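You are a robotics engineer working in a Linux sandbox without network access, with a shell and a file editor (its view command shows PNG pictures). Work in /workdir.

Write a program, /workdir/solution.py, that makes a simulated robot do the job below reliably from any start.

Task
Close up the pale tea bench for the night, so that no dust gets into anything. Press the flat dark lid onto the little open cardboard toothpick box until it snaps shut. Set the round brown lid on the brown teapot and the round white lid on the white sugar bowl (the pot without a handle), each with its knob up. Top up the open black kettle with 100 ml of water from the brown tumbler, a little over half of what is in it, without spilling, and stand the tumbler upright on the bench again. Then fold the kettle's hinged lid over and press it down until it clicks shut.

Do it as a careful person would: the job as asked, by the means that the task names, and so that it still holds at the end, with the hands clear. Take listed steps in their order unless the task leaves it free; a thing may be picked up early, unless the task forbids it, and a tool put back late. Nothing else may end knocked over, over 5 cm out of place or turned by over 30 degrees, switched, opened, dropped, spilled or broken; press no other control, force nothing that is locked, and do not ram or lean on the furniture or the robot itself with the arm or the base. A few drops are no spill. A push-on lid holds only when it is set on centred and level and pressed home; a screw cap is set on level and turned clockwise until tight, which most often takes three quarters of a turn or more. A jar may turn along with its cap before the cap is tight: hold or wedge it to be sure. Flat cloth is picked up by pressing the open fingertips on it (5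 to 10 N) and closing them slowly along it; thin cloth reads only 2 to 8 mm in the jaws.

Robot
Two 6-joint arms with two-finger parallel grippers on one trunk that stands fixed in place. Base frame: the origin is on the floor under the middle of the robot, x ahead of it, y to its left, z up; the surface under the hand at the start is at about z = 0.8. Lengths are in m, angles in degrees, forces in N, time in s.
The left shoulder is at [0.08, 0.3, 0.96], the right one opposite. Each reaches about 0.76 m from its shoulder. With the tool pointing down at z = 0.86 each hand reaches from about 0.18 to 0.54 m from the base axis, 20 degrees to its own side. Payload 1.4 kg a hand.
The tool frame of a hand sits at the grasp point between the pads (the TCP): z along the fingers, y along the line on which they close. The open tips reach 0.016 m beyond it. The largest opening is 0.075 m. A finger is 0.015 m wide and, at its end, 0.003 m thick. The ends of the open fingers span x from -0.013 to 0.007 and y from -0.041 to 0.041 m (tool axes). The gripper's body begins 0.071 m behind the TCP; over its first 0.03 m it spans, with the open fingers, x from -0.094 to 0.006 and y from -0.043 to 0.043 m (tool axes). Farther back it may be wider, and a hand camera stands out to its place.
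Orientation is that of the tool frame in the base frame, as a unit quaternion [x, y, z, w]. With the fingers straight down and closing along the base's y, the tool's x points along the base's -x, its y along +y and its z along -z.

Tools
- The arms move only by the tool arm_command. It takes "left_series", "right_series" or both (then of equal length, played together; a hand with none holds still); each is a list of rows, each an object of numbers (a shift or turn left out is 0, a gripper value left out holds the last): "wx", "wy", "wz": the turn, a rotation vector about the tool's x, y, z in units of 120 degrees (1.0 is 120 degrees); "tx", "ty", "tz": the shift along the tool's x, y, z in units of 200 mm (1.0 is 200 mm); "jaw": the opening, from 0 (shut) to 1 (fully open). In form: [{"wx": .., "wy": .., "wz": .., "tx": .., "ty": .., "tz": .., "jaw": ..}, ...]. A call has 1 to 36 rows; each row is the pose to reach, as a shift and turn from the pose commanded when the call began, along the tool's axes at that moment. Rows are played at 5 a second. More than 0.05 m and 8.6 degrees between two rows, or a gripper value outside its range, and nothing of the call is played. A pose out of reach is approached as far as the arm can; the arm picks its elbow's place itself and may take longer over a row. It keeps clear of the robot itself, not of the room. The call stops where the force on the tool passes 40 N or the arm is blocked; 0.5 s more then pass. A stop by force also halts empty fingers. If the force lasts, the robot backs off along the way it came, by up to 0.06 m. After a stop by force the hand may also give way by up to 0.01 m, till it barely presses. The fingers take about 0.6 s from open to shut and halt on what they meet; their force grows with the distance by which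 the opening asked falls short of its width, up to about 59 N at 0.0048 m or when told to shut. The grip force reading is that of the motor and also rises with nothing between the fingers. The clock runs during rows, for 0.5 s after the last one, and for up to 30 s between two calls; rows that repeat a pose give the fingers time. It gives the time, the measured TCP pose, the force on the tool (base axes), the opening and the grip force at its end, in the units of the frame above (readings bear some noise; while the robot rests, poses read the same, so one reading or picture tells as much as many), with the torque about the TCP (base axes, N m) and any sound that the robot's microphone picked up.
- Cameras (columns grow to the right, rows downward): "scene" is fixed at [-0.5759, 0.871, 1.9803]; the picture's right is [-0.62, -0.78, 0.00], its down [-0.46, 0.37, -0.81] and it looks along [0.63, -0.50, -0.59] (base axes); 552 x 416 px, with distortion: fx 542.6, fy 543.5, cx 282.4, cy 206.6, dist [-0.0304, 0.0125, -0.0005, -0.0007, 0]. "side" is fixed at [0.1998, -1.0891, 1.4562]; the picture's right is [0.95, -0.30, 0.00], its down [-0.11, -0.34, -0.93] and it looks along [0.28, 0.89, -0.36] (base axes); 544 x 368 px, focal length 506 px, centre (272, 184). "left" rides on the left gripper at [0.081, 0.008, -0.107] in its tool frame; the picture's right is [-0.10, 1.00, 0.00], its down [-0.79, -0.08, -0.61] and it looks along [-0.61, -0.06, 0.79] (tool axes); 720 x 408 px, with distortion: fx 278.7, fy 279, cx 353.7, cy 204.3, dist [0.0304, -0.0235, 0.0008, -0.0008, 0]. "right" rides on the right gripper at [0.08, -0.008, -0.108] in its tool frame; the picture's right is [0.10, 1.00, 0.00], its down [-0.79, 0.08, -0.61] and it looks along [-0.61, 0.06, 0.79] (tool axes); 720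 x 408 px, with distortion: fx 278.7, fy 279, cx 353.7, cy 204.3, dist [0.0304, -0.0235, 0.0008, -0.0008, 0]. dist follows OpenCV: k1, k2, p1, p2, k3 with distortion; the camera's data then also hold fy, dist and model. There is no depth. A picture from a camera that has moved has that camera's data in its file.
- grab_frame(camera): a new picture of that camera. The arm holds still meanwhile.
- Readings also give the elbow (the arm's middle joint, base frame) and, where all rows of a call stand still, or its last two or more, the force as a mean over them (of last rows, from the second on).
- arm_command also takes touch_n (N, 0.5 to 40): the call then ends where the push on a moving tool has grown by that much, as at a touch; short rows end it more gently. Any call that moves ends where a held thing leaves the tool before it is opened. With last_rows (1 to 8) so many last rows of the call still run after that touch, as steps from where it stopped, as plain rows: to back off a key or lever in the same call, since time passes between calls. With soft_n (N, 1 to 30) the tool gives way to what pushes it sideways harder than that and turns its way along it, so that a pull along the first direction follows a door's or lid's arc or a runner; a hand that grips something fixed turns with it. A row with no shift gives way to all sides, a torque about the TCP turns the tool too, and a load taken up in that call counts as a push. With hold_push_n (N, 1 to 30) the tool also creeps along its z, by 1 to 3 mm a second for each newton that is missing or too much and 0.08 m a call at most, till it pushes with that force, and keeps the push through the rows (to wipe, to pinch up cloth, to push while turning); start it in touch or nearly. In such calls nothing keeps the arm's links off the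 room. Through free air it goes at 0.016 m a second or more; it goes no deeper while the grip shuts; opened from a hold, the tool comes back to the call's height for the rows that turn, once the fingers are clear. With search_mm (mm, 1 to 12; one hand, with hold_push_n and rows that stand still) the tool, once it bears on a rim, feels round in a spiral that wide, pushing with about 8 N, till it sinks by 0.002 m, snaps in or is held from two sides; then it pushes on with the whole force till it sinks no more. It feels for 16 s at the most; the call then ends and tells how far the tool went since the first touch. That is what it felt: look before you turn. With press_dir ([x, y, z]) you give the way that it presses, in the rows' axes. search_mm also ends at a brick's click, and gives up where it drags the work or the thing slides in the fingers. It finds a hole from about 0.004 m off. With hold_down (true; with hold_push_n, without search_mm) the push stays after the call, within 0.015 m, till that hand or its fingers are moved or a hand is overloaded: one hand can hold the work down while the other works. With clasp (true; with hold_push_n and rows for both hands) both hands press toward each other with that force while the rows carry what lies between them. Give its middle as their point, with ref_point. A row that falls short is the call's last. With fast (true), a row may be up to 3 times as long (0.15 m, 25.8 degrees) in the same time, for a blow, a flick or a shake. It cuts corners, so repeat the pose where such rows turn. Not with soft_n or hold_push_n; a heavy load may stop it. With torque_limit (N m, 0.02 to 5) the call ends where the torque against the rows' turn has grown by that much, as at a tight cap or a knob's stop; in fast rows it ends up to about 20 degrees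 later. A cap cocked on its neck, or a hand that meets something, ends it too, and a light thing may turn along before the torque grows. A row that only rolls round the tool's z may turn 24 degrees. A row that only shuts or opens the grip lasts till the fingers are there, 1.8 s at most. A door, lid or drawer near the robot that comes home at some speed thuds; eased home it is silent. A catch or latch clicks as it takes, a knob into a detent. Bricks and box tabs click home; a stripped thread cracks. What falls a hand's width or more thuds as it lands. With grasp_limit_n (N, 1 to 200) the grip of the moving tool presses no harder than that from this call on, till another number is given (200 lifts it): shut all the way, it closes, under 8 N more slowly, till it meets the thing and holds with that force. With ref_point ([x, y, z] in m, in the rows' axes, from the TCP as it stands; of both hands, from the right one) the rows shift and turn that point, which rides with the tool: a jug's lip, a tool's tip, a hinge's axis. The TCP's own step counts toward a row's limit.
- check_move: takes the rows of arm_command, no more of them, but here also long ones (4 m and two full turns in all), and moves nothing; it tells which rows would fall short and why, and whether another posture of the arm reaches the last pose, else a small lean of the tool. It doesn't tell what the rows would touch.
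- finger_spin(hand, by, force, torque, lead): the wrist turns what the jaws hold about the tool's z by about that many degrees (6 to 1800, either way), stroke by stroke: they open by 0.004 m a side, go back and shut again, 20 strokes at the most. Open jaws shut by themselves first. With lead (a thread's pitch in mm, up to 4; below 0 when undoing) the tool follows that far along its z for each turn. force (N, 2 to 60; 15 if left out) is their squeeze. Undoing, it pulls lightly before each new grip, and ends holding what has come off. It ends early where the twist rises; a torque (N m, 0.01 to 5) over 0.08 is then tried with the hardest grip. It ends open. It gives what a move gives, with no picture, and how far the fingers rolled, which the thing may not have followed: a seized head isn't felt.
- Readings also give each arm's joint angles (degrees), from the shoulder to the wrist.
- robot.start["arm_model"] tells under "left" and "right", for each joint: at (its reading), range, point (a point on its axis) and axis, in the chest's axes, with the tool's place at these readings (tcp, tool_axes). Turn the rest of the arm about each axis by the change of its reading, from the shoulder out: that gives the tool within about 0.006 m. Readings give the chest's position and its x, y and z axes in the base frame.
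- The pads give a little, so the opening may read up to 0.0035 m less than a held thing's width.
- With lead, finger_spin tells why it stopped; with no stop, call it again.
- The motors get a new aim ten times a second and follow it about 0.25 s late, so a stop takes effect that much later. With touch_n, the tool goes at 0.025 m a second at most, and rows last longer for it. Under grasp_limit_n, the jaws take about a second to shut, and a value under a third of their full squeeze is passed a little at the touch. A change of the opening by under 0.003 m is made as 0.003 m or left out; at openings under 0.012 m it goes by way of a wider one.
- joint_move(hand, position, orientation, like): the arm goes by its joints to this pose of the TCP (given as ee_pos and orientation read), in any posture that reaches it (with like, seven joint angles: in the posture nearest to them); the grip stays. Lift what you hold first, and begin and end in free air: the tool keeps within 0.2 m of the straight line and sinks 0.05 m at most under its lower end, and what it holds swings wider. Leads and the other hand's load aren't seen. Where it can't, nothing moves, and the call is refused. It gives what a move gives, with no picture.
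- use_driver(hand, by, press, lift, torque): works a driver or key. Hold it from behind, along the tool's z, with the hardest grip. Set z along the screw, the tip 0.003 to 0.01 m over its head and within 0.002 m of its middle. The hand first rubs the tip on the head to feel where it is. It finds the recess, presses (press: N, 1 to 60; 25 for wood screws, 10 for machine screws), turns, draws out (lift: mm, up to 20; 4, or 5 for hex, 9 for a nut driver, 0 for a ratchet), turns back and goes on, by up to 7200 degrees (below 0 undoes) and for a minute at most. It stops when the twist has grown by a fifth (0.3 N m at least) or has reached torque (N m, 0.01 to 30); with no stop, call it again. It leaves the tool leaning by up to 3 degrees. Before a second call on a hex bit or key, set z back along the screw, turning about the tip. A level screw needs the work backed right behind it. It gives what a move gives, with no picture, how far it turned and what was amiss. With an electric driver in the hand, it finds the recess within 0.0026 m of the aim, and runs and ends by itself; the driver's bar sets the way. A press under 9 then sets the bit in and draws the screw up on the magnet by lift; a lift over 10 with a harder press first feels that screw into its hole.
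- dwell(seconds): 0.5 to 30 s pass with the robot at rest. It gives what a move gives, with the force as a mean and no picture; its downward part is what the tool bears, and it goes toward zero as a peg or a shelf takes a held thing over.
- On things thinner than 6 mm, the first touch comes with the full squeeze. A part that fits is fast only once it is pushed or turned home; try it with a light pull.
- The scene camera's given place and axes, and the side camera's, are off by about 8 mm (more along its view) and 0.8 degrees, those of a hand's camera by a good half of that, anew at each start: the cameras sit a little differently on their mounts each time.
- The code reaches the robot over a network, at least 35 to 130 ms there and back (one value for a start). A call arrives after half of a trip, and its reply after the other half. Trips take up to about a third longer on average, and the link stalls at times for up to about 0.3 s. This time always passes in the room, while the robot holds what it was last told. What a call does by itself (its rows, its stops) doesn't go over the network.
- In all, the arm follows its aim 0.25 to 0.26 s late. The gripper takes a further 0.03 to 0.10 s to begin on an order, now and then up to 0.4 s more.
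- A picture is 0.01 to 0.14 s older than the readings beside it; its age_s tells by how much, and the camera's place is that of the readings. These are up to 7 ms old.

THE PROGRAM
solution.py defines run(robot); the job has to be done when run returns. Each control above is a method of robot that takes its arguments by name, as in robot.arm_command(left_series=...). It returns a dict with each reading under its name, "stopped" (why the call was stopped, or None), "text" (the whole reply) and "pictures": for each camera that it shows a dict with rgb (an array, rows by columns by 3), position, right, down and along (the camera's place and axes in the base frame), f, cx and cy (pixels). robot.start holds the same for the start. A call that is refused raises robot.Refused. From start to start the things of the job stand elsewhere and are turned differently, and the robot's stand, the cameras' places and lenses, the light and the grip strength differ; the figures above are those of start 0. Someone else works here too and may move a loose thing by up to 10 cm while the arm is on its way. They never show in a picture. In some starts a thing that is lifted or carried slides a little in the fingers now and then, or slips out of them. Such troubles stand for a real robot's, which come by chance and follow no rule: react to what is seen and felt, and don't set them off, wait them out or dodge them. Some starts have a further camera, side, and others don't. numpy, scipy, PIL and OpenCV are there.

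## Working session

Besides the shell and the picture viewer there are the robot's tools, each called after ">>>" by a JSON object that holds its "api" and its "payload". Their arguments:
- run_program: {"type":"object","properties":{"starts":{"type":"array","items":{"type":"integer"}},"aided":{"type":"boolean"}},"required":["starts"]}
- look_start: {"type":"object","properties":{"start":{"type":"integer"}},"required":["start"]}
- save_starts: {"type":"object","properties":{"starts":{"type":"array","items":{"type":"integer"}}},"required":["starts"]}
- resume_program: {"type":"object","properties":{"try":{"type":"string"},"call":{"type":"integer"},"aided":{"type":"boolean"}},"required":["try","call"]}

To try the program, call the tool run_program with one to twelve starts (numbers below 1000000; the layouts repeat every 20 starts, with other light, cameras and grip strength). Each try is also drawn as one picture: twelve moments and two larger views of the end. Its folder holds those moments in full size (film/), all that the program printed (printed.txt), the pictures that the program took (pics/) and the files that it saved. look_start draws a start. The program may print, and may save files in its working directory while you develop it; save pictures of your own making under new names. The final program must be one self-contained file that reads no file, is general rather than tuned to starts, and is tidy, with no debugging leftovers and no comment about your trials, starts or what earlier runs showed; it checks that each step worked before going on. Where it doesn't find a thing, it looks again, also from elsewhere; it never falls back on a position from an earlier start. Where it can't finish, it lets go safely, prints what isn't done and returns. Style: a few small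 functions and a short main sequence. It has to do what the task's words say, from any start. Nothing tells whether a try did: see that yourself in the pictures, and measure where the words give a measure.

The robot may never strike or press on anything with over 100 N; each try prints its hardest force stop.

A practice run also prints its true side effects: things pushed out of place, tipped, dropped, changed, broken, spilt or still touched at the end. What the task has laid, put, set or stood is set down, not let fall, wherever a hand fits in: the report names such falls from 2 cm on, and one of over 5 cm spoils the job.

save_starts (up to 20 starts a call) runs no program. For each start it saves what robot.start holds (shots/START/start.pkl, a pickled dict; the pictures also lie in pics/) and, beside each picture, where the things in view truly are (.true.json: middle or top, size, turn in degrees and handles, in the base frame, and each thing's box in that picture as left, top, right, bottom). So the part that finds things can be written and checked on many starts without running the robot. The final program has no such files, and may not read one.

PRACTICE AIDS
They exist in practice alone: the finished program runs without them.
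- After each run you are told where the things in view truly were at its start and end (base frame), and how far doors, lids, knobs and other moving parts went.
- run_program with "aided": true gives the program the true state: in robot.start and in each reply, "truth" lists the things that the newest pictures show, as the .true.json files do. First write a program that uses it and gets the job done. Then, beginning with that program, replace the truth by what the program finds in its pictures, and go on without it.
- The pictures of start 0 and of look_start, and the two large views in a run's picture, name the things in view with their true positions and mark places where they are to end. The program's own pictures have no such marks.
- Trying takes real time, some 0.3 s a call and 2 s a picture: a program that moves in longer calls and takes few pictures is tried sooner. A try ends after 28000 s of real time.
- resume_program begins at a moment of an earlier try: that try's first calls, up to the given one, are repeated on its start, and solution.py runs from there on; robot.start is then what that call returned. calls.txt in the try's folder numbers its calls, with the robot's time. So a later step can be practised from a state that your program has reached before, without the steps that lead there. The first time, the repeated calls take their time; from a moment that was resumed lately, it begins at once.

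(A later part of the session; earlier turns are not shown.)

```bash
cd /workdir/src; cat e_job.py
```

```text
# ---------------------------------------------------------------- finding, picking up and setting down

VIEWPOINTS = [(40, 0.24, 0.24, 20), (25, 0.27, 0.32, 25), (22, 0.28, 0.26, 52), (5, 0.22, 0.22, 15), (55, 0.27, 0.2, 10),
              (-10, 0.25, 0.25, 15), (45, 0.3, 0.3, 45), (20, 0.28, 0.2, 0), (5, 0.32, 0.3, 45)]


def rise(pose, height):
    return shift(z=height) @ pose


def survey(scene, wanted, least=0):
    """Looks over the bench with both hands, from ever new viewpoints, until the wanted things are found."""
    for count, (heading, radius, height, lean) in enumerate(VIEWPOINTS):
        if count >= least and all(thing.sure for thing in wanted):
            break
        for arm in scene.arms:
            with suppress(Trouble):
                arm.go(arm.around(-heading * np.sign(arm.pivots[0, 1]), radius, BENCH + height, lean))
                scene.look(arm)
                if heading > 30:
                    arm.park()
    for arm in scene.arms:
        arm.park()
    missing = [thing.name for thing in wanted if not thing.sure]
    if missing:
        raise Trouble("can't find the " + " or the ".join(missing))


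def strain(arm, poses, but=(), width=None, least=0.002):
    """How awkward it is for the arm to go through these poses; infinite if it can't."""
    postures = []
    for pose in poses:
        postures.append(arm.solve(pose, postures[-1]) if postures else arm.posture(pose))
        if postures[-1] is None:
            return np.inf
    postures = np.array(postures)
    room = arm.clearance(postures, but, width, landing=True)
    margin = np.degrees(np.minimum(postures - arm.limits[:, 0], arm.limits[:, 1] - postures).min(0))
    cramp = (np.maximum(0, 1 - margin / [20, 20, 52, 10, 30, 15]) ** 2) @ [6, 6, 30, 6, 6, 6]
    twist = norm((postures[0] - arm.limits.mean(1))[4:] * [1, 0.5]) ** 2
    return cramp + twist + 8 * max(0, 1 - room / 0.025) ** 2 if room > least else np.inf


def cheapest(plans):
    return min(plans, key=lambda plan: plan[0])


def best_plan(plans):
    cost, plan = cheapest(plans)
    if cost == np.inf:
        raise Trouble("no way is within reach and clear of the other things")
    return plan


def confirm(arm, thing, leeway=0.015):
    """Looks at a thing; tells whether it is still where it was thought to be."""
    before = thing.pose
    return arm.scene.look(arm, thing) and norm(gap(before, thing.pose) * [1, 1, 1, 0.05, 0.05, 0.05]) < leeway


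def grasp(arm, thing, grip, width, squeeze, backs):
    """Closes the fingers at a pose in the thing's frame, and looks again from these distances on the way."""
    arm.set_jaws(min(JAW, width + 0.024))
    start = thing.pose @ grip @ shift(z=-backs[0])
    arm.go(start)
    for back, leeway in zip(backs, (0.015, 0.006)):
        arm.settle(thing.pose @ grip @ shift(z=-back), 3, tries=3)
        if not confirm(arm, thing, leeway):
            arm.line(start)
            raise Trouble(f"the {thing.name} isn't where it was")
    close_on(arm, thing, grip, width, squeeze)


def close_on(arm, thing, grip, width, squeeze):
    arm.line(thing.pose @ grip, 0.5, rest=1)
    arm.settle(thing.pose @ grip, 1.2, 2)
    arm.set_jaws(0, grasp_limit_n=squeeze)
    if abs(arm.width - width) > 0.004:
        let_go(arm)
        raise Trouble(f"the fingers missed the {thing.name}")


def lift(arm, thing, weight):
    """Takes up what the fingers have closed on."""
    pose = arm.pose
    arm.thing, arm.held = thing, inv(pose) @ thing.pose
    thing.stands = thing.loose = False
    arm.bear(Z * weight)
    arm.line(rise(pose, 0.03), 0.5)


def backdrop(view, arm, pose):
    """Blinds the view to the floor and the things that lie behind the held one; returns how much of its outline is left."""
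    view.pose = pose @ arm.mount
    behind = [part for thing in arm.scene.standing() for part in thing.solids()] + [place(arm.scene.things["kettle"].pose, DROP)]
    view.free = view.unladen * (1 - view.paint(behind, 3))
    view.pose = arm.mount
    return view.share(arm.load, view.free) / (0.01 + view.share(arm.load, view.unladen))


def check_grip(arm):
    if arm.width < 0.006:
        raise Trouble(f"the {arm.thing.name} has slipped out")


def check_hold(arm):
    """Sees how the held thing sits in the fingers now; tells whether the picture has made that clear.
    The thing is taken to have slid, or even turned, only if that fits the picture much better."""
    check_grip(arm)
    view, thing = arm.picture(), arm.thing
    bare = backdrop(view, arm, arm.pose)
    fits = [(0, Fit(view, arm.load, thing.cue, thing.rough, np.eye(4), spread(0.7, 0.7), reaches=(4, 3, 3)))]
    for doubt, degrees, pitches in ((0.06, 1, [0]), (0.2, 8, [0, -0.2, 0.2])) if bare > 0.6 else ():
        prior = np.diag(np.r_[0.004, 0.001, 0.004, np.radians([1.5, degrees, 1.5])] ** 2)
        fits += [(doubt, Fit(view, arm.load, thing.cue, thing.rough, np.eye(4), prior, np.r_[x, 0, z, 0, pitch, 0], (10, 8, 6, 4, 3, 3)))
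                 for x, z, pitch in grid([0, -0.006, 0.006], [0, -0.006, 0.006], pitches)]
    fit = max(fits, key=lambda entry: entry[1].quality - entry[0] - 0.02 * entry[1].strain)[1]
    clear = bare > 0.45 and fit.good(0.8 if thing.period else 0.54, 0.2)
    if clear:
        arm.held = fit.pose @ arm.held
    return clear


def inspect(arm):
    """Holds the load up before bare bench to see how it sits."""
    view = arm.picture()
    poses = [arm.around(heading, radius, BENCH + height, lean)
             for heading, radius, height, lean in grid(np.arange(-45, 46, 15), [0.22, 0.3], [0.07, 0.14, 0.2], [0, -15, 15])]
    poses.sort(key=lambda pose: norm(gap(arm.pose, pose)[:3]) - 3 * backdrop(view, arm, pose))
    for pose in islice((pose for pose in poses if strain(arm, [pose]) < 4), 0, 9, 3):
        arm.go(pose)
        if check_hold(arm):
            return
    raise Trouble(f"can't see how the {arm.thing.name} sits in the fingers")


def lower(arm, pose):
    """Sets the held thing gently down on a pose from above; returns how far above it has come to rest.
    It never steps back up, since the joints' friction throws the hand about at each reversal."""
    goal = pose @ inv(arm.held)
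    above = lambda: arm.pose[2, 3] - goal[2, 3]
    for height in (0.036, 0.027, 0.02, 0.015):
        arm.line(rise(goal, min(height, above())), 0.6, rest=1)
    firm = min(arm.slack, 0) - 0.008
    for _ in range(10):
        aside = above() > 0.0035 and norm(gap(arm.pose, goal)[:2]) > 0.0015
        if above() < -0.003 or arm.slack < firm and not aside:
            break
        arm.line(rise(goal, above() - (0 if aside else 0.005)), 0.4)
    return above()


def let_go(arm, back=0.06):
    arm.relax()
    arm.set_jaws(min(JAW, max(arm.width, 0.02) + 0.02))
    arm.thing = None
    arm.line(arm.pose @ shift(z=-back), 0.6)


def put_back(arm):
    """Stands the held thing where it came from, or on the nearest free spot."""
    thing = arm.thing
    spots = sorted(grid(*[np.linspace(-0.08, 0.08, 9)] * 2), key=norm)
    poses = (shift(*spot) @ thing.pose for spot in spots)
    fixed = [arm.scene.things["kettle"]]
    pose = next((pose for k, pose in enumerate(poses) if strain(arm, [pose @ inv(arm.held)], [] if k else fixed) < np.inf), thing.pose)
    arm.go(rise(pose @ inv(arm.held), 0.05), 0.6)
    check_hold(arm)
    lower(arm, pose)
    thing.put(pose)
    thing.stands = thing.loose = True
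    let_go(arm, 0.08)
    arm.scene.look(arm, thing)


def press(arm, sound, newtons):
    """Presses straight down, harder and harder, until the sound is heard."""
    for _ in range(0, newtons, 3):
        if sound not in arm.scene.heard:
            arm.bear(-3 * Z)
    arm.relax()
    return sound in arm.scene.heard


# ---------------------------------------------------------------- the loose lids

def lid_grips(lid):
    """Ways to hold a lid, as (penalty, the tool's pose in the lid's frame, width)."""
    if lid.period:
        return [((lean / 20) ** 2 + 20 * width,
                 shift(z=0.002 + 0.004 * np.sin(np.radians(lean))) @ pointing(yaw, lean) @ shift(-0.001, 0, -0.016), width)
                for yaw, width in ((0, 0.037), (90, 0.062)) for lean in (15, 28, 40)]
    knob = lid.parts[-1]
    widest = knob[knob[:, 0] == knob[:, 0].max()].mean(0)
    return [((lean / 30) ** 2, shift(z=widest[2]) @ pointing(0, lean) @ shift(z=-0.008), 2 * widest[0] - 0.001)
            for lean in (0, 15, 30, 40, 46, 51, 55)]


def hovering(tool, base, spot=(0.04, 0, 0.1)):
    """The pose near the seating one in which the base's mouth lies at this spot in the tool frame."""
    return tool @ frame(place(inv(tool) @ base.pose, Z * base.parts[-1][:, 2].max()) - spot)


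def outlooks(arm, tool, base):
    """Poses near the seating one from which the camera sees both the base and the held lid, the best first."""
    def hidden(pose):
        arm.scene.aim(view, arm, pose, base)
        shown = view.share(base.solids(), view.free) / 2 + view.share(base.detail.solids(), view.free)
        return 4 * norm(gap(tool, pose)[:3]) - shown - min(0.8, backdrop(view, arm, pose))

    view = arm.picture()
    poses = [hovering(tool, base, spot) for spot in grid([0.02, 0.03, 0.04, 0.05], np.linspace(-0.09, 0.09, 7), [0.095])]
    return sorted((pose for pose in poses if strain(arm, [pose], least=0.01) < np.inf), key=hidden) + [hovering(tool, base)]


def seatings(arm, lid, base, height, grip, width, least=0.002):
    """The turns in which a lid so held can go on its base, as (cost, its pose in the base's frame)."""
    seats = [shift(z=height) @ turn(Z, angle) for angle in range(0, 360, lid.period or 15)]
    tools = [base.pose @ seat @ grip for seat in seats]
    return [(strain(arm, [tool, hovering(tool, base)], [lid, base], width + 0.015, least), seat) for tool, seat in zip(tools, seats)]


def plan_lid(scene, lid, base, height):
    plans = []
    for arm in scene.arms:
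        for penalty, grip, width in lid_grips(lid):
            grips = [turn(Z, angle) @ grip for angle in range(0, 360, lid.period or 15)]
            cost, grip = cheapest((strain(arm, [lid.pose @ grip, lid.pose @ grip @ shift(z=-0.06)], [lid],
                                          min(JAW, width + 0.024)), grip) for grip in grips)
            if cost < np.inf:
                cost += penalty + cheapest(seatings(arm, lid, base, height, grip, width))[0]
            plans.append((cost, (arm, grip, width)))
    return best_plan(plans)


def fetch_lid(scene, lid, base, height, squeeze):
    arm, grip, width = plan_lid(scene, lid, base, height)
    grasp(arm, lid, grip, width, squeeze, (0.06, 0.022))
    lift(arm, lid, 0.5)
    return arm


def bring_over(arm, base, height):
    """Carries the held lid to just over its base, wherever that is by now; returns the pose it is to have."""
    planned, checked, tried = base.pose, False, []
    for _ in range(6):
        least = 0.002 if norm(gap(planned, base.pose)[:3]) < 0.015 else 0.012
        seat = best_plan(seatings(arm, arm.thing, base, height, inv(arm.held), arm.width, least))
        goals, before = outlooks(arm, base.pose @ seat @ inv(arm.held), base), base.pose
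        goal = min(goals, key=lambda goal: sum(norm(gap(goal, other)[:3]) < 0.04 for other in tried))
        arm.go(goal)
        arm.settle(goal, 3, tries=3)
        if not confirm(arm, base):
            if norm(gap(before, base.pose)) < 0.01:
                tried.append(goal)
                base.sure &= len(tried) < 2
                survey(arm.scene, [base])
            checked = False
        elif check_hold(arm) or checked:
            return base.pose @ seat
        else:
            inspect(arm)
            checked = True
    raise Trouble(f"can't get a clear look at the {base.name}")


def cover(base, lid, height):
    base.reshape(base.parts + [part + Z * height for part in lid.parts])


def hooking(corner, depth, out, slant):
    """The lid's pose in its seat's frame, slanting down by so many mm along its length and width toward
    one corner, which lies so many mm below the box's rim and outside its two walls."""
    low = np.r_[corner * [0.031, 0.0185], 0]
    lean = spin(np.array([-corner[1] * slant[1] / 37, corner[0] * slant[0] / 62, 0]))
    return frame(low + np.r_[corner * out, 7 - depth] / 1000, lean) @ frame(-low)


HOOK = [(-20, (26, 20), (7, 9)), (-12, (18, 15), (7, 9)), (-6, (12, 11), (7, 9)), (-1.5, (7, 7.5), (7, 9)), (2.5, (1.5, 4.5), (7, 9)),
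        (4, (-3.5, 2), (7, 9)), (4, (-5.5, -2.5), (2, 6)), (5.5, (-7.5, -5), (0, 0))]


def hook_on(arm, box, seat):
    """Lays the held lid on the box with one corner first. The walls beside it catch the box and draw it into line."""
    way = lambda corner: [seat @ hooking(corner, *stop) @ inv(arm.held) for stop in HOOK]
    for tool in best_plan((strain(arm, way(corner)[1::2], [box]), way(corner)) for corner in grid([-1, 1], [-1, 1])):
        arm.line(tool, 0.3, rest=1)
    box.put(arm.pose @ arm.held)
    return (arm.pose @ arm.held)[2, 3] - seat[2, 3]


def shut_box(scene, lid, box):
    """The lid is pressed only once it has dropped over the box's rim. If it doesn't snap, it is laid on anew;
    but a box that is wedged in it and rises with it is pressed again."""
    arm = fetch_lid(scene, lid, box, 0.013, 25)
    for attempt in range(6):
        dropped = hook_on(arm, box, bring_over(arm, box, 0.013)) < 0.004 + 0.0005 * attempt
        laid = arm.pose
        for newtons in (18, 24, 30):
            if dropped and press(arm, "snap", newtons):
                let_go(arm)
                return cover(box, lid, 0.013)
            arm.line(rise(laid, 0.02), 0.3)
            if not dropped or scene.track(arm.picture(), arm, box):
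                break
            arm.line(laid, 0.3)
    raise Trouble("the box's lid doesn't snap on")


def set_lid(scene, lid, pot):
    height = {"teapot": 0.087, "sugar bowl": 0.058}[pot.name]
    arm = fetch_lid(scene, lid, pot, height, 30)
    for attempt in range(4):
        pose = bring_over(arm, pot, height)
        if -0.005 < lower(arm, pose) < 0.002 + 0.0005 * attempt:
            let_go(arm)
            cover(pot, lid, height)
            return scene.look(arm)
        arm.line(rise(arm.pose, 0.03))
    raise Trouble(f"the lid doesn't sit on the {pot.name}")
```

```bash
cd /workdir/src; cat e_pour.py; cat tap.py mk.sh
```

```text
# ---------------------------------------------------------------- pouring

DOSE = 100
LIP = np.array([0, -0.033, 0.13])
TUMBLER_GRIP = shift(z=0.094) @ pointing(0, 70) @ shift(z=-0.007)


def bore(z):
    return 26 + 5.3 * z / 130


def content(level, angle=0.0):
    """The ml in the tumbler, tipped by angle, when the water crosses its axis at level (mm)."""
    z = np.arange(6.05, 130, 0.1)
    cut = np.clip((level - z) / (bore(z) * np.tan(np.radians(angle)) + 0.05), -1, 1)
    return (bore(z) ** 2 * (np.arccos(-cut) + cut * np.sqrt(1 - cut ** 2))).sum() / 1e4


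def angle_keeping(ml):
    """The tilt at which the tumbler holds this much, level with its lip."""
    angles = np.arange(89.0, 20, -1)
    return np.interp(ml, [content(130 - bore(130) * np.tan(np.radians(angle)), angle) for angle in angles], angles)


def pouring(kettle, heading, angle):
    """The tumbler's pose with its lip over the kettle. The lip lies to one side of the lower finger, and
    so far in that what creeps back along the wall still drips inside."""
    back = np.interp(angle, [42, 55, 65], [0.03, 0.006, 0])
    height = np.interp(angle, [42, 55, 65, 78], [0.285, 0.278, 0.264, 0.248])
    lip = kettle.pose @ shift(-0.003, -0.018, height) @ turn(Z, heading) @ shift(y=back)
    return lip @ turn(X, angle) @ frame(-LIP) @ turn(Z, -17)


def mouth_views(arm, tumbler):
    """Poses from which the hand's camera looks down into the tumbler, the steepest first."""
    mouth = place(tumbler.pose, Z * 0.13)
    facing, views = turn(Z, arm.heading(mouth)), []
    for yaw, lean, roll in grid([-30, -15, 0, 15, 30], np.arange(0, 61, 10), [0, -60, 60, -80, 80, -100, 100]):
        turned = facing @ pointing(yaw, lean) @ turn(Z, roll)
        for eye in grid([0, -0.015, -0.03, -0.045], [0, -0.015, 0.015, -0.03, 0.03], [0.11, 0.14]):
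            x, y, depth = -place(facing, eye) @ (turned @ arm.mount)[:3, :3]
            if abs(x) < 0.85 * depth and -0.42 * depth < y < (0.1 if abs(x) > 0.7 * depth else -0.3) * depth:
                pose = shift(*mouth + place(facing, eye) - place(turned, arm.mount[:3, 3])) @ turned
                views.append((max(0.2, norm(eye[:2]) / eye[2]) + eye[2] + 0.2 * max(0, -y / depth - 0.2), pose))
    return (pose for _, pose in sorted(views, key=lambda view: view[0]) if strain(arm, [pose]) < 3.5)


def water_level(view, pose):
    """The height in mm of the water's edge, from its size beside that of the tumbler's mouth; or None."""
    mouth = [lathe((33.3, 130))]
    points, normals = view.outline([place(pose, mouth[0])])
    steps = grid(*[np.linspace(-0.012, 0.012, 25)] * 2, [-0.006, 0, 0.006])
    best = steps[view.contrast(view.project(points + steps[:, None]), normals, "red", 2).argmax()]
    rim = Fit(view, mouth, "red", 0.3, shift(*best) @ pose, spread(5, 0.01), swell=0.01)
    view.free = view.free * view.paint([place(rim.pose, lathe((30.5, 130)))], 0)
    levels = np.arange(10.0, 120)
    rings = [view.outline([place(rim.pose, lathe((bore(level), level)))]) for level in levels]
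    level = levels[np.argmax([view.contrast(view.project(points), normals, "water", 2) for points, normals in rings])]
    for _ in range(4):
        edge = Fit(view, [lathe((bore(level), level))], "water", 0.5, rim.pose, np.diag([1e-6, 1e-6, 1e-4, 1e-9, 1e-9, 1e-9]),
                   reaches=(4, 3), swell=0.01)
        level += edge.step[2] * 800
    return level if rim.good(0.7, 0.4) and edge.good(0.6, 0.4) else None


def measure_water(arm, tumbler):
    """The ml in the standing tumbler."""
    arm.set_jaws(JAW)
    for pose in islice(mouth_views(arm, tumbler), 0, 9, 4):
        arm.go(pose)
        level = water_level(arm.picture(), tumbler.pose)
        if level:
            return content(level)
    tumbler.sure = False
    raise Trouble("can't see the water in the tumbler")


def plan_pour(scene, tumbler, kettle):
    plans = []
    for arm in scene.arms:
        grips = [turn(Z, arm.heading(tumbler.pose[:3, 3]) + aside) for aside in (0, -15, 15, -30, 30)]
        tools = [frame(tumbler.pose[:3, 3]) @ facing @ TUMBLER_GRIP for facing in grips]
        cost, tool = cheapest((strain(arm, [tool, tool @ shift(z=-0.09), rise(tool, 0.22)], [tumbler]), tool) for tool in tools)
        for heading in range(35, 71, 5):
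            poses = [pouring(kettle, heading, angle) @ TUMBLER_GRIP for angle in (42, 55, 70, 80)]
            plans.append((cost + strain(arm, poses, [tumbler]) + abs(heading - 50) / 20, (arm, tool, heading)))
    return best_plan(plans)


def check_rim(arm):
    """Sees from its rim how far the held tumbler has slid down in the fingers; with too little hold left, nothing is poured."""
    check_grip(arm)
    view, slides = arm.picture(), np.arange(-0.006, 0.036, 0.001)
    view.pose, view.free = arm.mount, view.unladen
    rims = view.project(place(arm.held, lathe((33.3, 130))[15:25] - Z * slides[:, None, None]))
    scores = sum(view.contrast(rims, np.array([0, 1]), "pink", width) for width in (2, 5))
    if scores.max() > max(4, scores[np.abs(slides) < 0.0025].max() + 3):
        arm.held = arm.held @ shift(z=-slides[scores.argmax()])
    if inv(arm.held)[2, 3] > TUMBLER_GRIP[2, 3] + 0.012:
        raise Trouble("the tumbler has slid in the fingers")


def pour(arm, kettle, heading, angle):
    """Tips the held tumbler over the kettle, ever more slowly up to the angle, and brings it back upright."""
    tipped = lambda angle: pouring(kettle, heading, angle) @ inv(arm.held)
    high = rise(arm.pose, 0.19)
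    arm.line(high, 0.6)
    check_rim(arm)
    arm.line(tipped(42), 0.5)
    try:
        arm.settle(tipped(42), 4, degrees=1, tries=3)
        for short in (26, 20, 13, 9, 6, 3.5, 2, 1, 0.4, 0, 0, 0, 0):
            if short in (26, 9, 2):
                check_rim(arm)
            arm.line(tipped(max(42, angle - short)), 0.3)
    finally:
        if arm.width > 0.006:
            arm.follow([tipped(55), tipped(42)], 0.5)
            arm.line(high, 0.5)


def top_up(scene, tumbler, kettle):
    """Pours until the level has fallen by the dose. Some water lags behind the tilt; each pour tells how much."""
    lag, aim = 6, None
    for _ in range(4):
        left = measure_water(plan_pour(scene, tumbler, kettle)[0], tumbler)
        scene.full = scene.full or left
        if scene.full - left > DOSE - 7:
            return print(f"Poured {scene.full - left:.0f} ml into the kettle.")
        if "click" in scene.heard:
            raise Trouble("the kettle's lid has fallen to")
        lag = lag if aim is None else (lag + left - aim) / 2
        aim = scene.full - DOSE - lag
        arm, tool, heading = plan_pour(scene, tumbler, kettle)
        scene.state[tumbler.slot[2]] = np.arctan2(tool[1, 2], tool[0, 2])
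        grasp(arm, tumbler, TUMBLER_GRIP, 0.065, 50, (0.09, 0.055))
        lift(arm, tumbler, 3.7 + left / 100)
        scene.look(arm, kettle)
        if not kettle.sure:
            raise Trouble("the kettle isn't where it was")
        pour(arm, kettle, heading, angle_keeping(aim))
        put_back(arm)
    raise Trouble("too little water comes out")


# ---------------------------------------------------------------- the kettle's lid

def plan_fold(scene, kettle):
    plans = []
    for arm in scene.arms:
        for yaw, lean in grid([60, 75, 90, 105], [70, 80, 88, 95]):
            grip = shift(-0.0746, 0, 0.022) @ pointing(yaw, lean) @ shift(-0.001, 0, -0.007)
            tools = [kettle.pose @ hinge(angle) @ grip for angle in np.linspace(scene.lid_angle, 0, 4)]
            cost = strain(arm, tools + [tools[0] @ shift(z=-0.07)], [kettle], 0.045)
            plans.append((cost + abs(yaw - 90) / 30 + (lean / 60) ** 2, (arm, grip)))
    return best_plan(plans)


def shut_kettle(scene, kettle):
    """Folds the lid over by its knob and presses it down. If the knob isn't there, the lid may have fallen to."""
    arm, grip = plan_fold(scene, kettle)
    start = kettle.pose @ hinge(scene.lid_angle) @ grip @ shift(z=-0.07)
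    arm.set_jaws(0.048)
    arm.go(start)
    arm.settle(start, 3, tries=3)
    scene.track(arm.picture(), arm, kettle.detail)
    try:
        close_on(arm, kettle, hinge(scene.lid_angle) @ grip, 0.021, 20)
    except Trouble:
        scene.swing_lid(OPEN - scene.lid_angle)
        raise
    arm.follow([kettle.pose @ hinge(angle) @ grip for angle in np.linspace(scene.lid_angle, 0, 12)], 0.35)
    scene.swing_lid(0)
    clicked = press(arm, "click", 24)
    let_go(arm, 0.07)
    if not clicked:
        raise Trouble("the kettle's lid isn't shut")


# ---------------------------------------------------------------- the job

STEPS = [("shut the toothpick box", shut_box, "box lid", "box"),
         ("set the lid on the teapot", set_lid, "teapot lid", "teapot"),
         ("set the lid on the sugar bowl", set_lid, "sugar lid", "sugar bowl"),
         ("top up the kettle", top_up, "tumbler", "kettle"),
         ("shut the kettle", shut_kettle, "kettle")]


def withdraw(arm):
    """Empties the hand and takes it out of the way; what has fallen out of it is to be looked for again."""
    if arm.thing:
        arm.set_jaws(0)
        if arm.width < 0.006:
            arm.thing.sure, arm.thing.loose, arm.thing = False, True, None
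            arm.set_jaws(0.04)
        else:
            with suppress(Trouble):
                arm.line(rise(arm.pose, 0.03), 0.5)
            put_back(arm)
    elif arm.shut:
        let_go(arm)
    arm.park()


def clear_hands(scene):
    for arm in scene.arms:
        withdraw(arm)


def persist(scene, step, *names):
    """Tries a step until it has worked; tells whether it has."""
    things = [scene.things[name] for name in names]
    for _ in range(4):
        try:
            clear_hands(scene)
            survey(scene, things)
            step(scene, *things)
            return True
        except Trouble as trouble:
            print("Trouble:", trouble)
            for thing in things:
                thing.sure = thing.sure and not thing.stands
    return False


def run(robot):
    scene = Scene()
    for arm in [Arm(robot, scene, side) for side in ("left", "right")]:
        with suppress(Trouble):
            arm.calibrate()
    with suppress(Trouble):
        survey(scene, scene.things.values(), least=3)
    undone = [title for title, *step in STEPS if not persist(scene, *step)]
    persist(scene, clear_hands)
    print("Not done: " + "; ".join(undone) if undone else "The tea bench is closed up.")


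# ---- DEV
import pickle, time, functools
LOG=[]; TRUTH={}; NOTE=[]
np.set_printoptions(precision=1,suppress=True,linewidth=160)
class Tap:
    def __init__(s,robot):
        s.r=robot; s.start=robot.start; s.Refused=robot.Refused; s.n=0; s.t=0; LOG.append(('start',{},robot.start))
    def __getattr__(s,name):
        f=getattr(s.r,name)
        def call(**kw):
            r=f(**kw); s.n+=1; s.t=r.get('time_s',s.t); q=dict(r)
            for t in r.get('truth',[]) or []: TRUTH[t['name']]=t
            if q.get('pictures'): q['pictures']={c:{**p,'rgb':cv2.imencode('.png',p['rgb'])[1]} for c,p in q['pictures'].items()}
            LOG.append((name,kw,q)); return r
        return call
def mm(a,b): return gap(a,b)*np.r_[[1000]*3,[57.3]*3]
def note(*a): NOTE.append('%d t%.0f p%d '%(ROBOT.n,ROBOT.t,sum(e[0]=='grab_frame' for e in LOG))+' '.join(str(x) for x in a))
def spy(name,show):
    f=globals()[name]
    def g(*a,**k):
        h=getattr(a[0],'held',None)
        try: r=f(*a,**k)
        except Trouble as e: note(name,'TROUBLE',e); raise
        note(name,*show(a,r,h)); return r
    globals()[name]=g
spy('confirm',lambda a,r,h:(a[1].name,r,a[1].pose[:2,3]*1000))
spy('close_on',lambda a,r,h:(a[0].side,a[1].name,'w%.1f'%(a[0].width*1000),'lean%.0f'%(180-tilt(a[0].pose)),mm(a[1].pose@a[2],a[0].pose)))
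spy('check_hold',lambda a,r,h:(r,mm(h,a[0].held),))
spy('check_rim',lambda a,r,h:(mm(h,a[0].held)[:3],))
spy('inspect',lambda a,r,h:())
spy('lower',lambda a,r,h:('%.1f'%(r*1000),mm(a[1],a[0].pose@a[0].held),a[0].force))
spy('hook_on',lambda a,r,h:('%.1f'%(r*1000),a[0].force))
spy('press',lambda a,r,h:(r,a[0].scene.heard))
spy('let_go',lambda a,r,h:())
spy('survey',lambda a,r,h:())
spy('measure_water',lambda a,r,h:('%.1f'%r,))
spy('pour',lambda a,r,h:(a[2],'%.1f'%a[3]))
_pic=Arm.picture
def _picture(arm):
    v=_pic(arm); sc=arm.scene
    LOG.append(('mark',{},dict(side=arm.side,state=sc.state.copy(),cov=sc.cov.astype('f4'),q=[a.q for a in sc.arms],w=[a.width for a in sc.arms],lash=[a.lash for a in sc.arms],mount=arm.mount,thing=arm.thing and arm.thing.name,held=arm.held,lid=sc.lid_angle,
        flags={n:(t.stands,t.sure,t.loose,len(t.parts)) for n,t in sc.things.items()})))
    return v
Arm.picture=_picture
_run=run
def run(robot):
    global ROBOT
    ROBOT=Tap(robot)
    try: _run(ROBOT)
    finally: pickle.dump(LOG,open('log.pkl','wb')); open('notes.txt','w').write('\n'.join(NOTE)+'\n')
#!/bin/bash
cd /workdir/src; cat a_geo.py b_view.py c_scene.py d_arm.py $(ls e_*.py 2>/dev/null) > lib.py; cat lib.py "$@" > /workdir/solution.py; python3 -m py_compile /workdir/solution.py
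```

```bash
cd /workdir/src; sed -i 's/fit.good(0.8 if thing.period else 0.54, 0.2)/fit.good(0.7 if thing.period else 0.54, 0.2)/' e_job.py; grep -n "0.7 if thing.period" e_job.py; ./mk.sh tap.py; cat tr.py mv.py rel.py
```

```text
120:    clear = bare > 0.45 and fit.good(0.7 if thing.period else 0.54, 0.2)
"tr.py run start [names]: changes of the truth through a run"
from dv import *
L=load(*sys.argv[1:3]); last={}; n=0; p=0; held=None
for name,kw,q in L:
    if name=='mark': held=q['thing']; continue
    n+=name!='start'; p+=name=='grab_frame'
    for t in q.get('truth',[]) or []:
        if 'centre' not in t: continue
        k=t['name']; v=np.r_[np.array(t['centre'])*1000,t.get('yaw',0),t.get('tilt',0)]
        if len(sys.argv)>3 and not any(s in k for s in sys.argv[3:]): continue
        if k in last and np.abs(v-last[k]).max()>.5: print(n,'p%d'%p,k,v,v-last[k])
        last[k]=v
"mv.py run start i j k... : pictures with overlays of the marks (state before the picture is used) and after"
from dv import *
def marks(run,s):
    L=load(run,s); r=Fake(L[0][2]); sc=Scene(); arms={x:Arm(r,sc,x) for x in('left','right')}; T={t['name']:t for t in r.start.get('truth',[])}; n=0
    for name,kw,q in L[1:]:
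        if name=='mark':
            sc.state=q['state'].copy(); sc.cov=q['cov'].astype(float)
            for a,qq,w in zip(sc.arms,q['q'],q['w']): a.q=qq; a.width=w; a.thing=None
            for a,l in zip(sc.arms,q.get('lash',[0,0])): a.lash=l
            a=arms[q['side']]; a.thing=q['thing'] and sc.things[q['thing']]; a.held=q['held']; a.mount=q.get('mount',a.mount)
            if q['lid']!=sc.lid_angle: sc.swing_lid(q['lid'])
            for k,(st,su,lo,np_) in q['flags'].items():
                t=sc.things[k]; t.stands,t.sure,t.loose=st,su,lo
                if np_>len(t.parts):
                    l,h={'box':('box lid',.013),'teapot':('teapot lid',.087),'sugar bowl':('sugar lid',.058)}[k]; cover(t,sc.things[l],h)
            yield n,sc,a,T
        else:
            for t in q.get('truth',[]) or []: T[t['name']]=t
            if name=='grab_frame': r.frame=q; n+=1
def overlay(sc,a,g=.5,knob=False):
    v=a.picture(); im=show(v,sc,[t.detail.solids() for t in sc.standing() if t.detail],gamma=g)
    if a.thing: dots(im,v.project(v.outline([place(a.pose,p) for p in a.load],70)[0]),(255,0,0))
    return im
if __name__=='__main__':
    run,s=sys.argv[1:3]; want=list(map(int,sys.argv[3:])); ims=[]
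    for n,sc,a,T in marks(run,s):
        if n in want:
            im=overlay(sc,a,knob=True); cv2.putText(im,str(n)+a.side[0],(5,20),0,.7,(255,255,0),2); ims.append(im)
        elif a.bench_colour is None: a.picture()
    sheet(ims,2)
"rel.py run start from to lidname basename: true relative pose (base's frame) through calls"
from dv import *
run,s,i,j,ln,bn=sys.argv[1:7]; T={}; b0=None
for n,a,kw,q in moves(load(run,s)):
    for t in q.get('truth',[]) or []: T[t['name']]=t
    if int(i)<=n<=int(j):
        l,b=T[NAMES[ln]],T[NAMES[bn]]; b0=b0 or (np.array(b['centre']),a.reading[:3,3]); R=spin(-Z*np.radians(b['yaw']))
        print(n,a.side[0],R@(np.array(l['centre'])-b['centre'])*1000,(l['yaw']-b['yaw']+90)%180-90,l['tilt'],b['tilt'],'box',R@(b['centre']-b0[0])*1000,b['yaw'],'| read',R@(a.reading[:3,3]-b0[1])*1000,R@(gap(a.reading,a.command)*MD)[:3],R@a.force,[l for l in q['text'].splitlines() if l.startswith('heard')])
```

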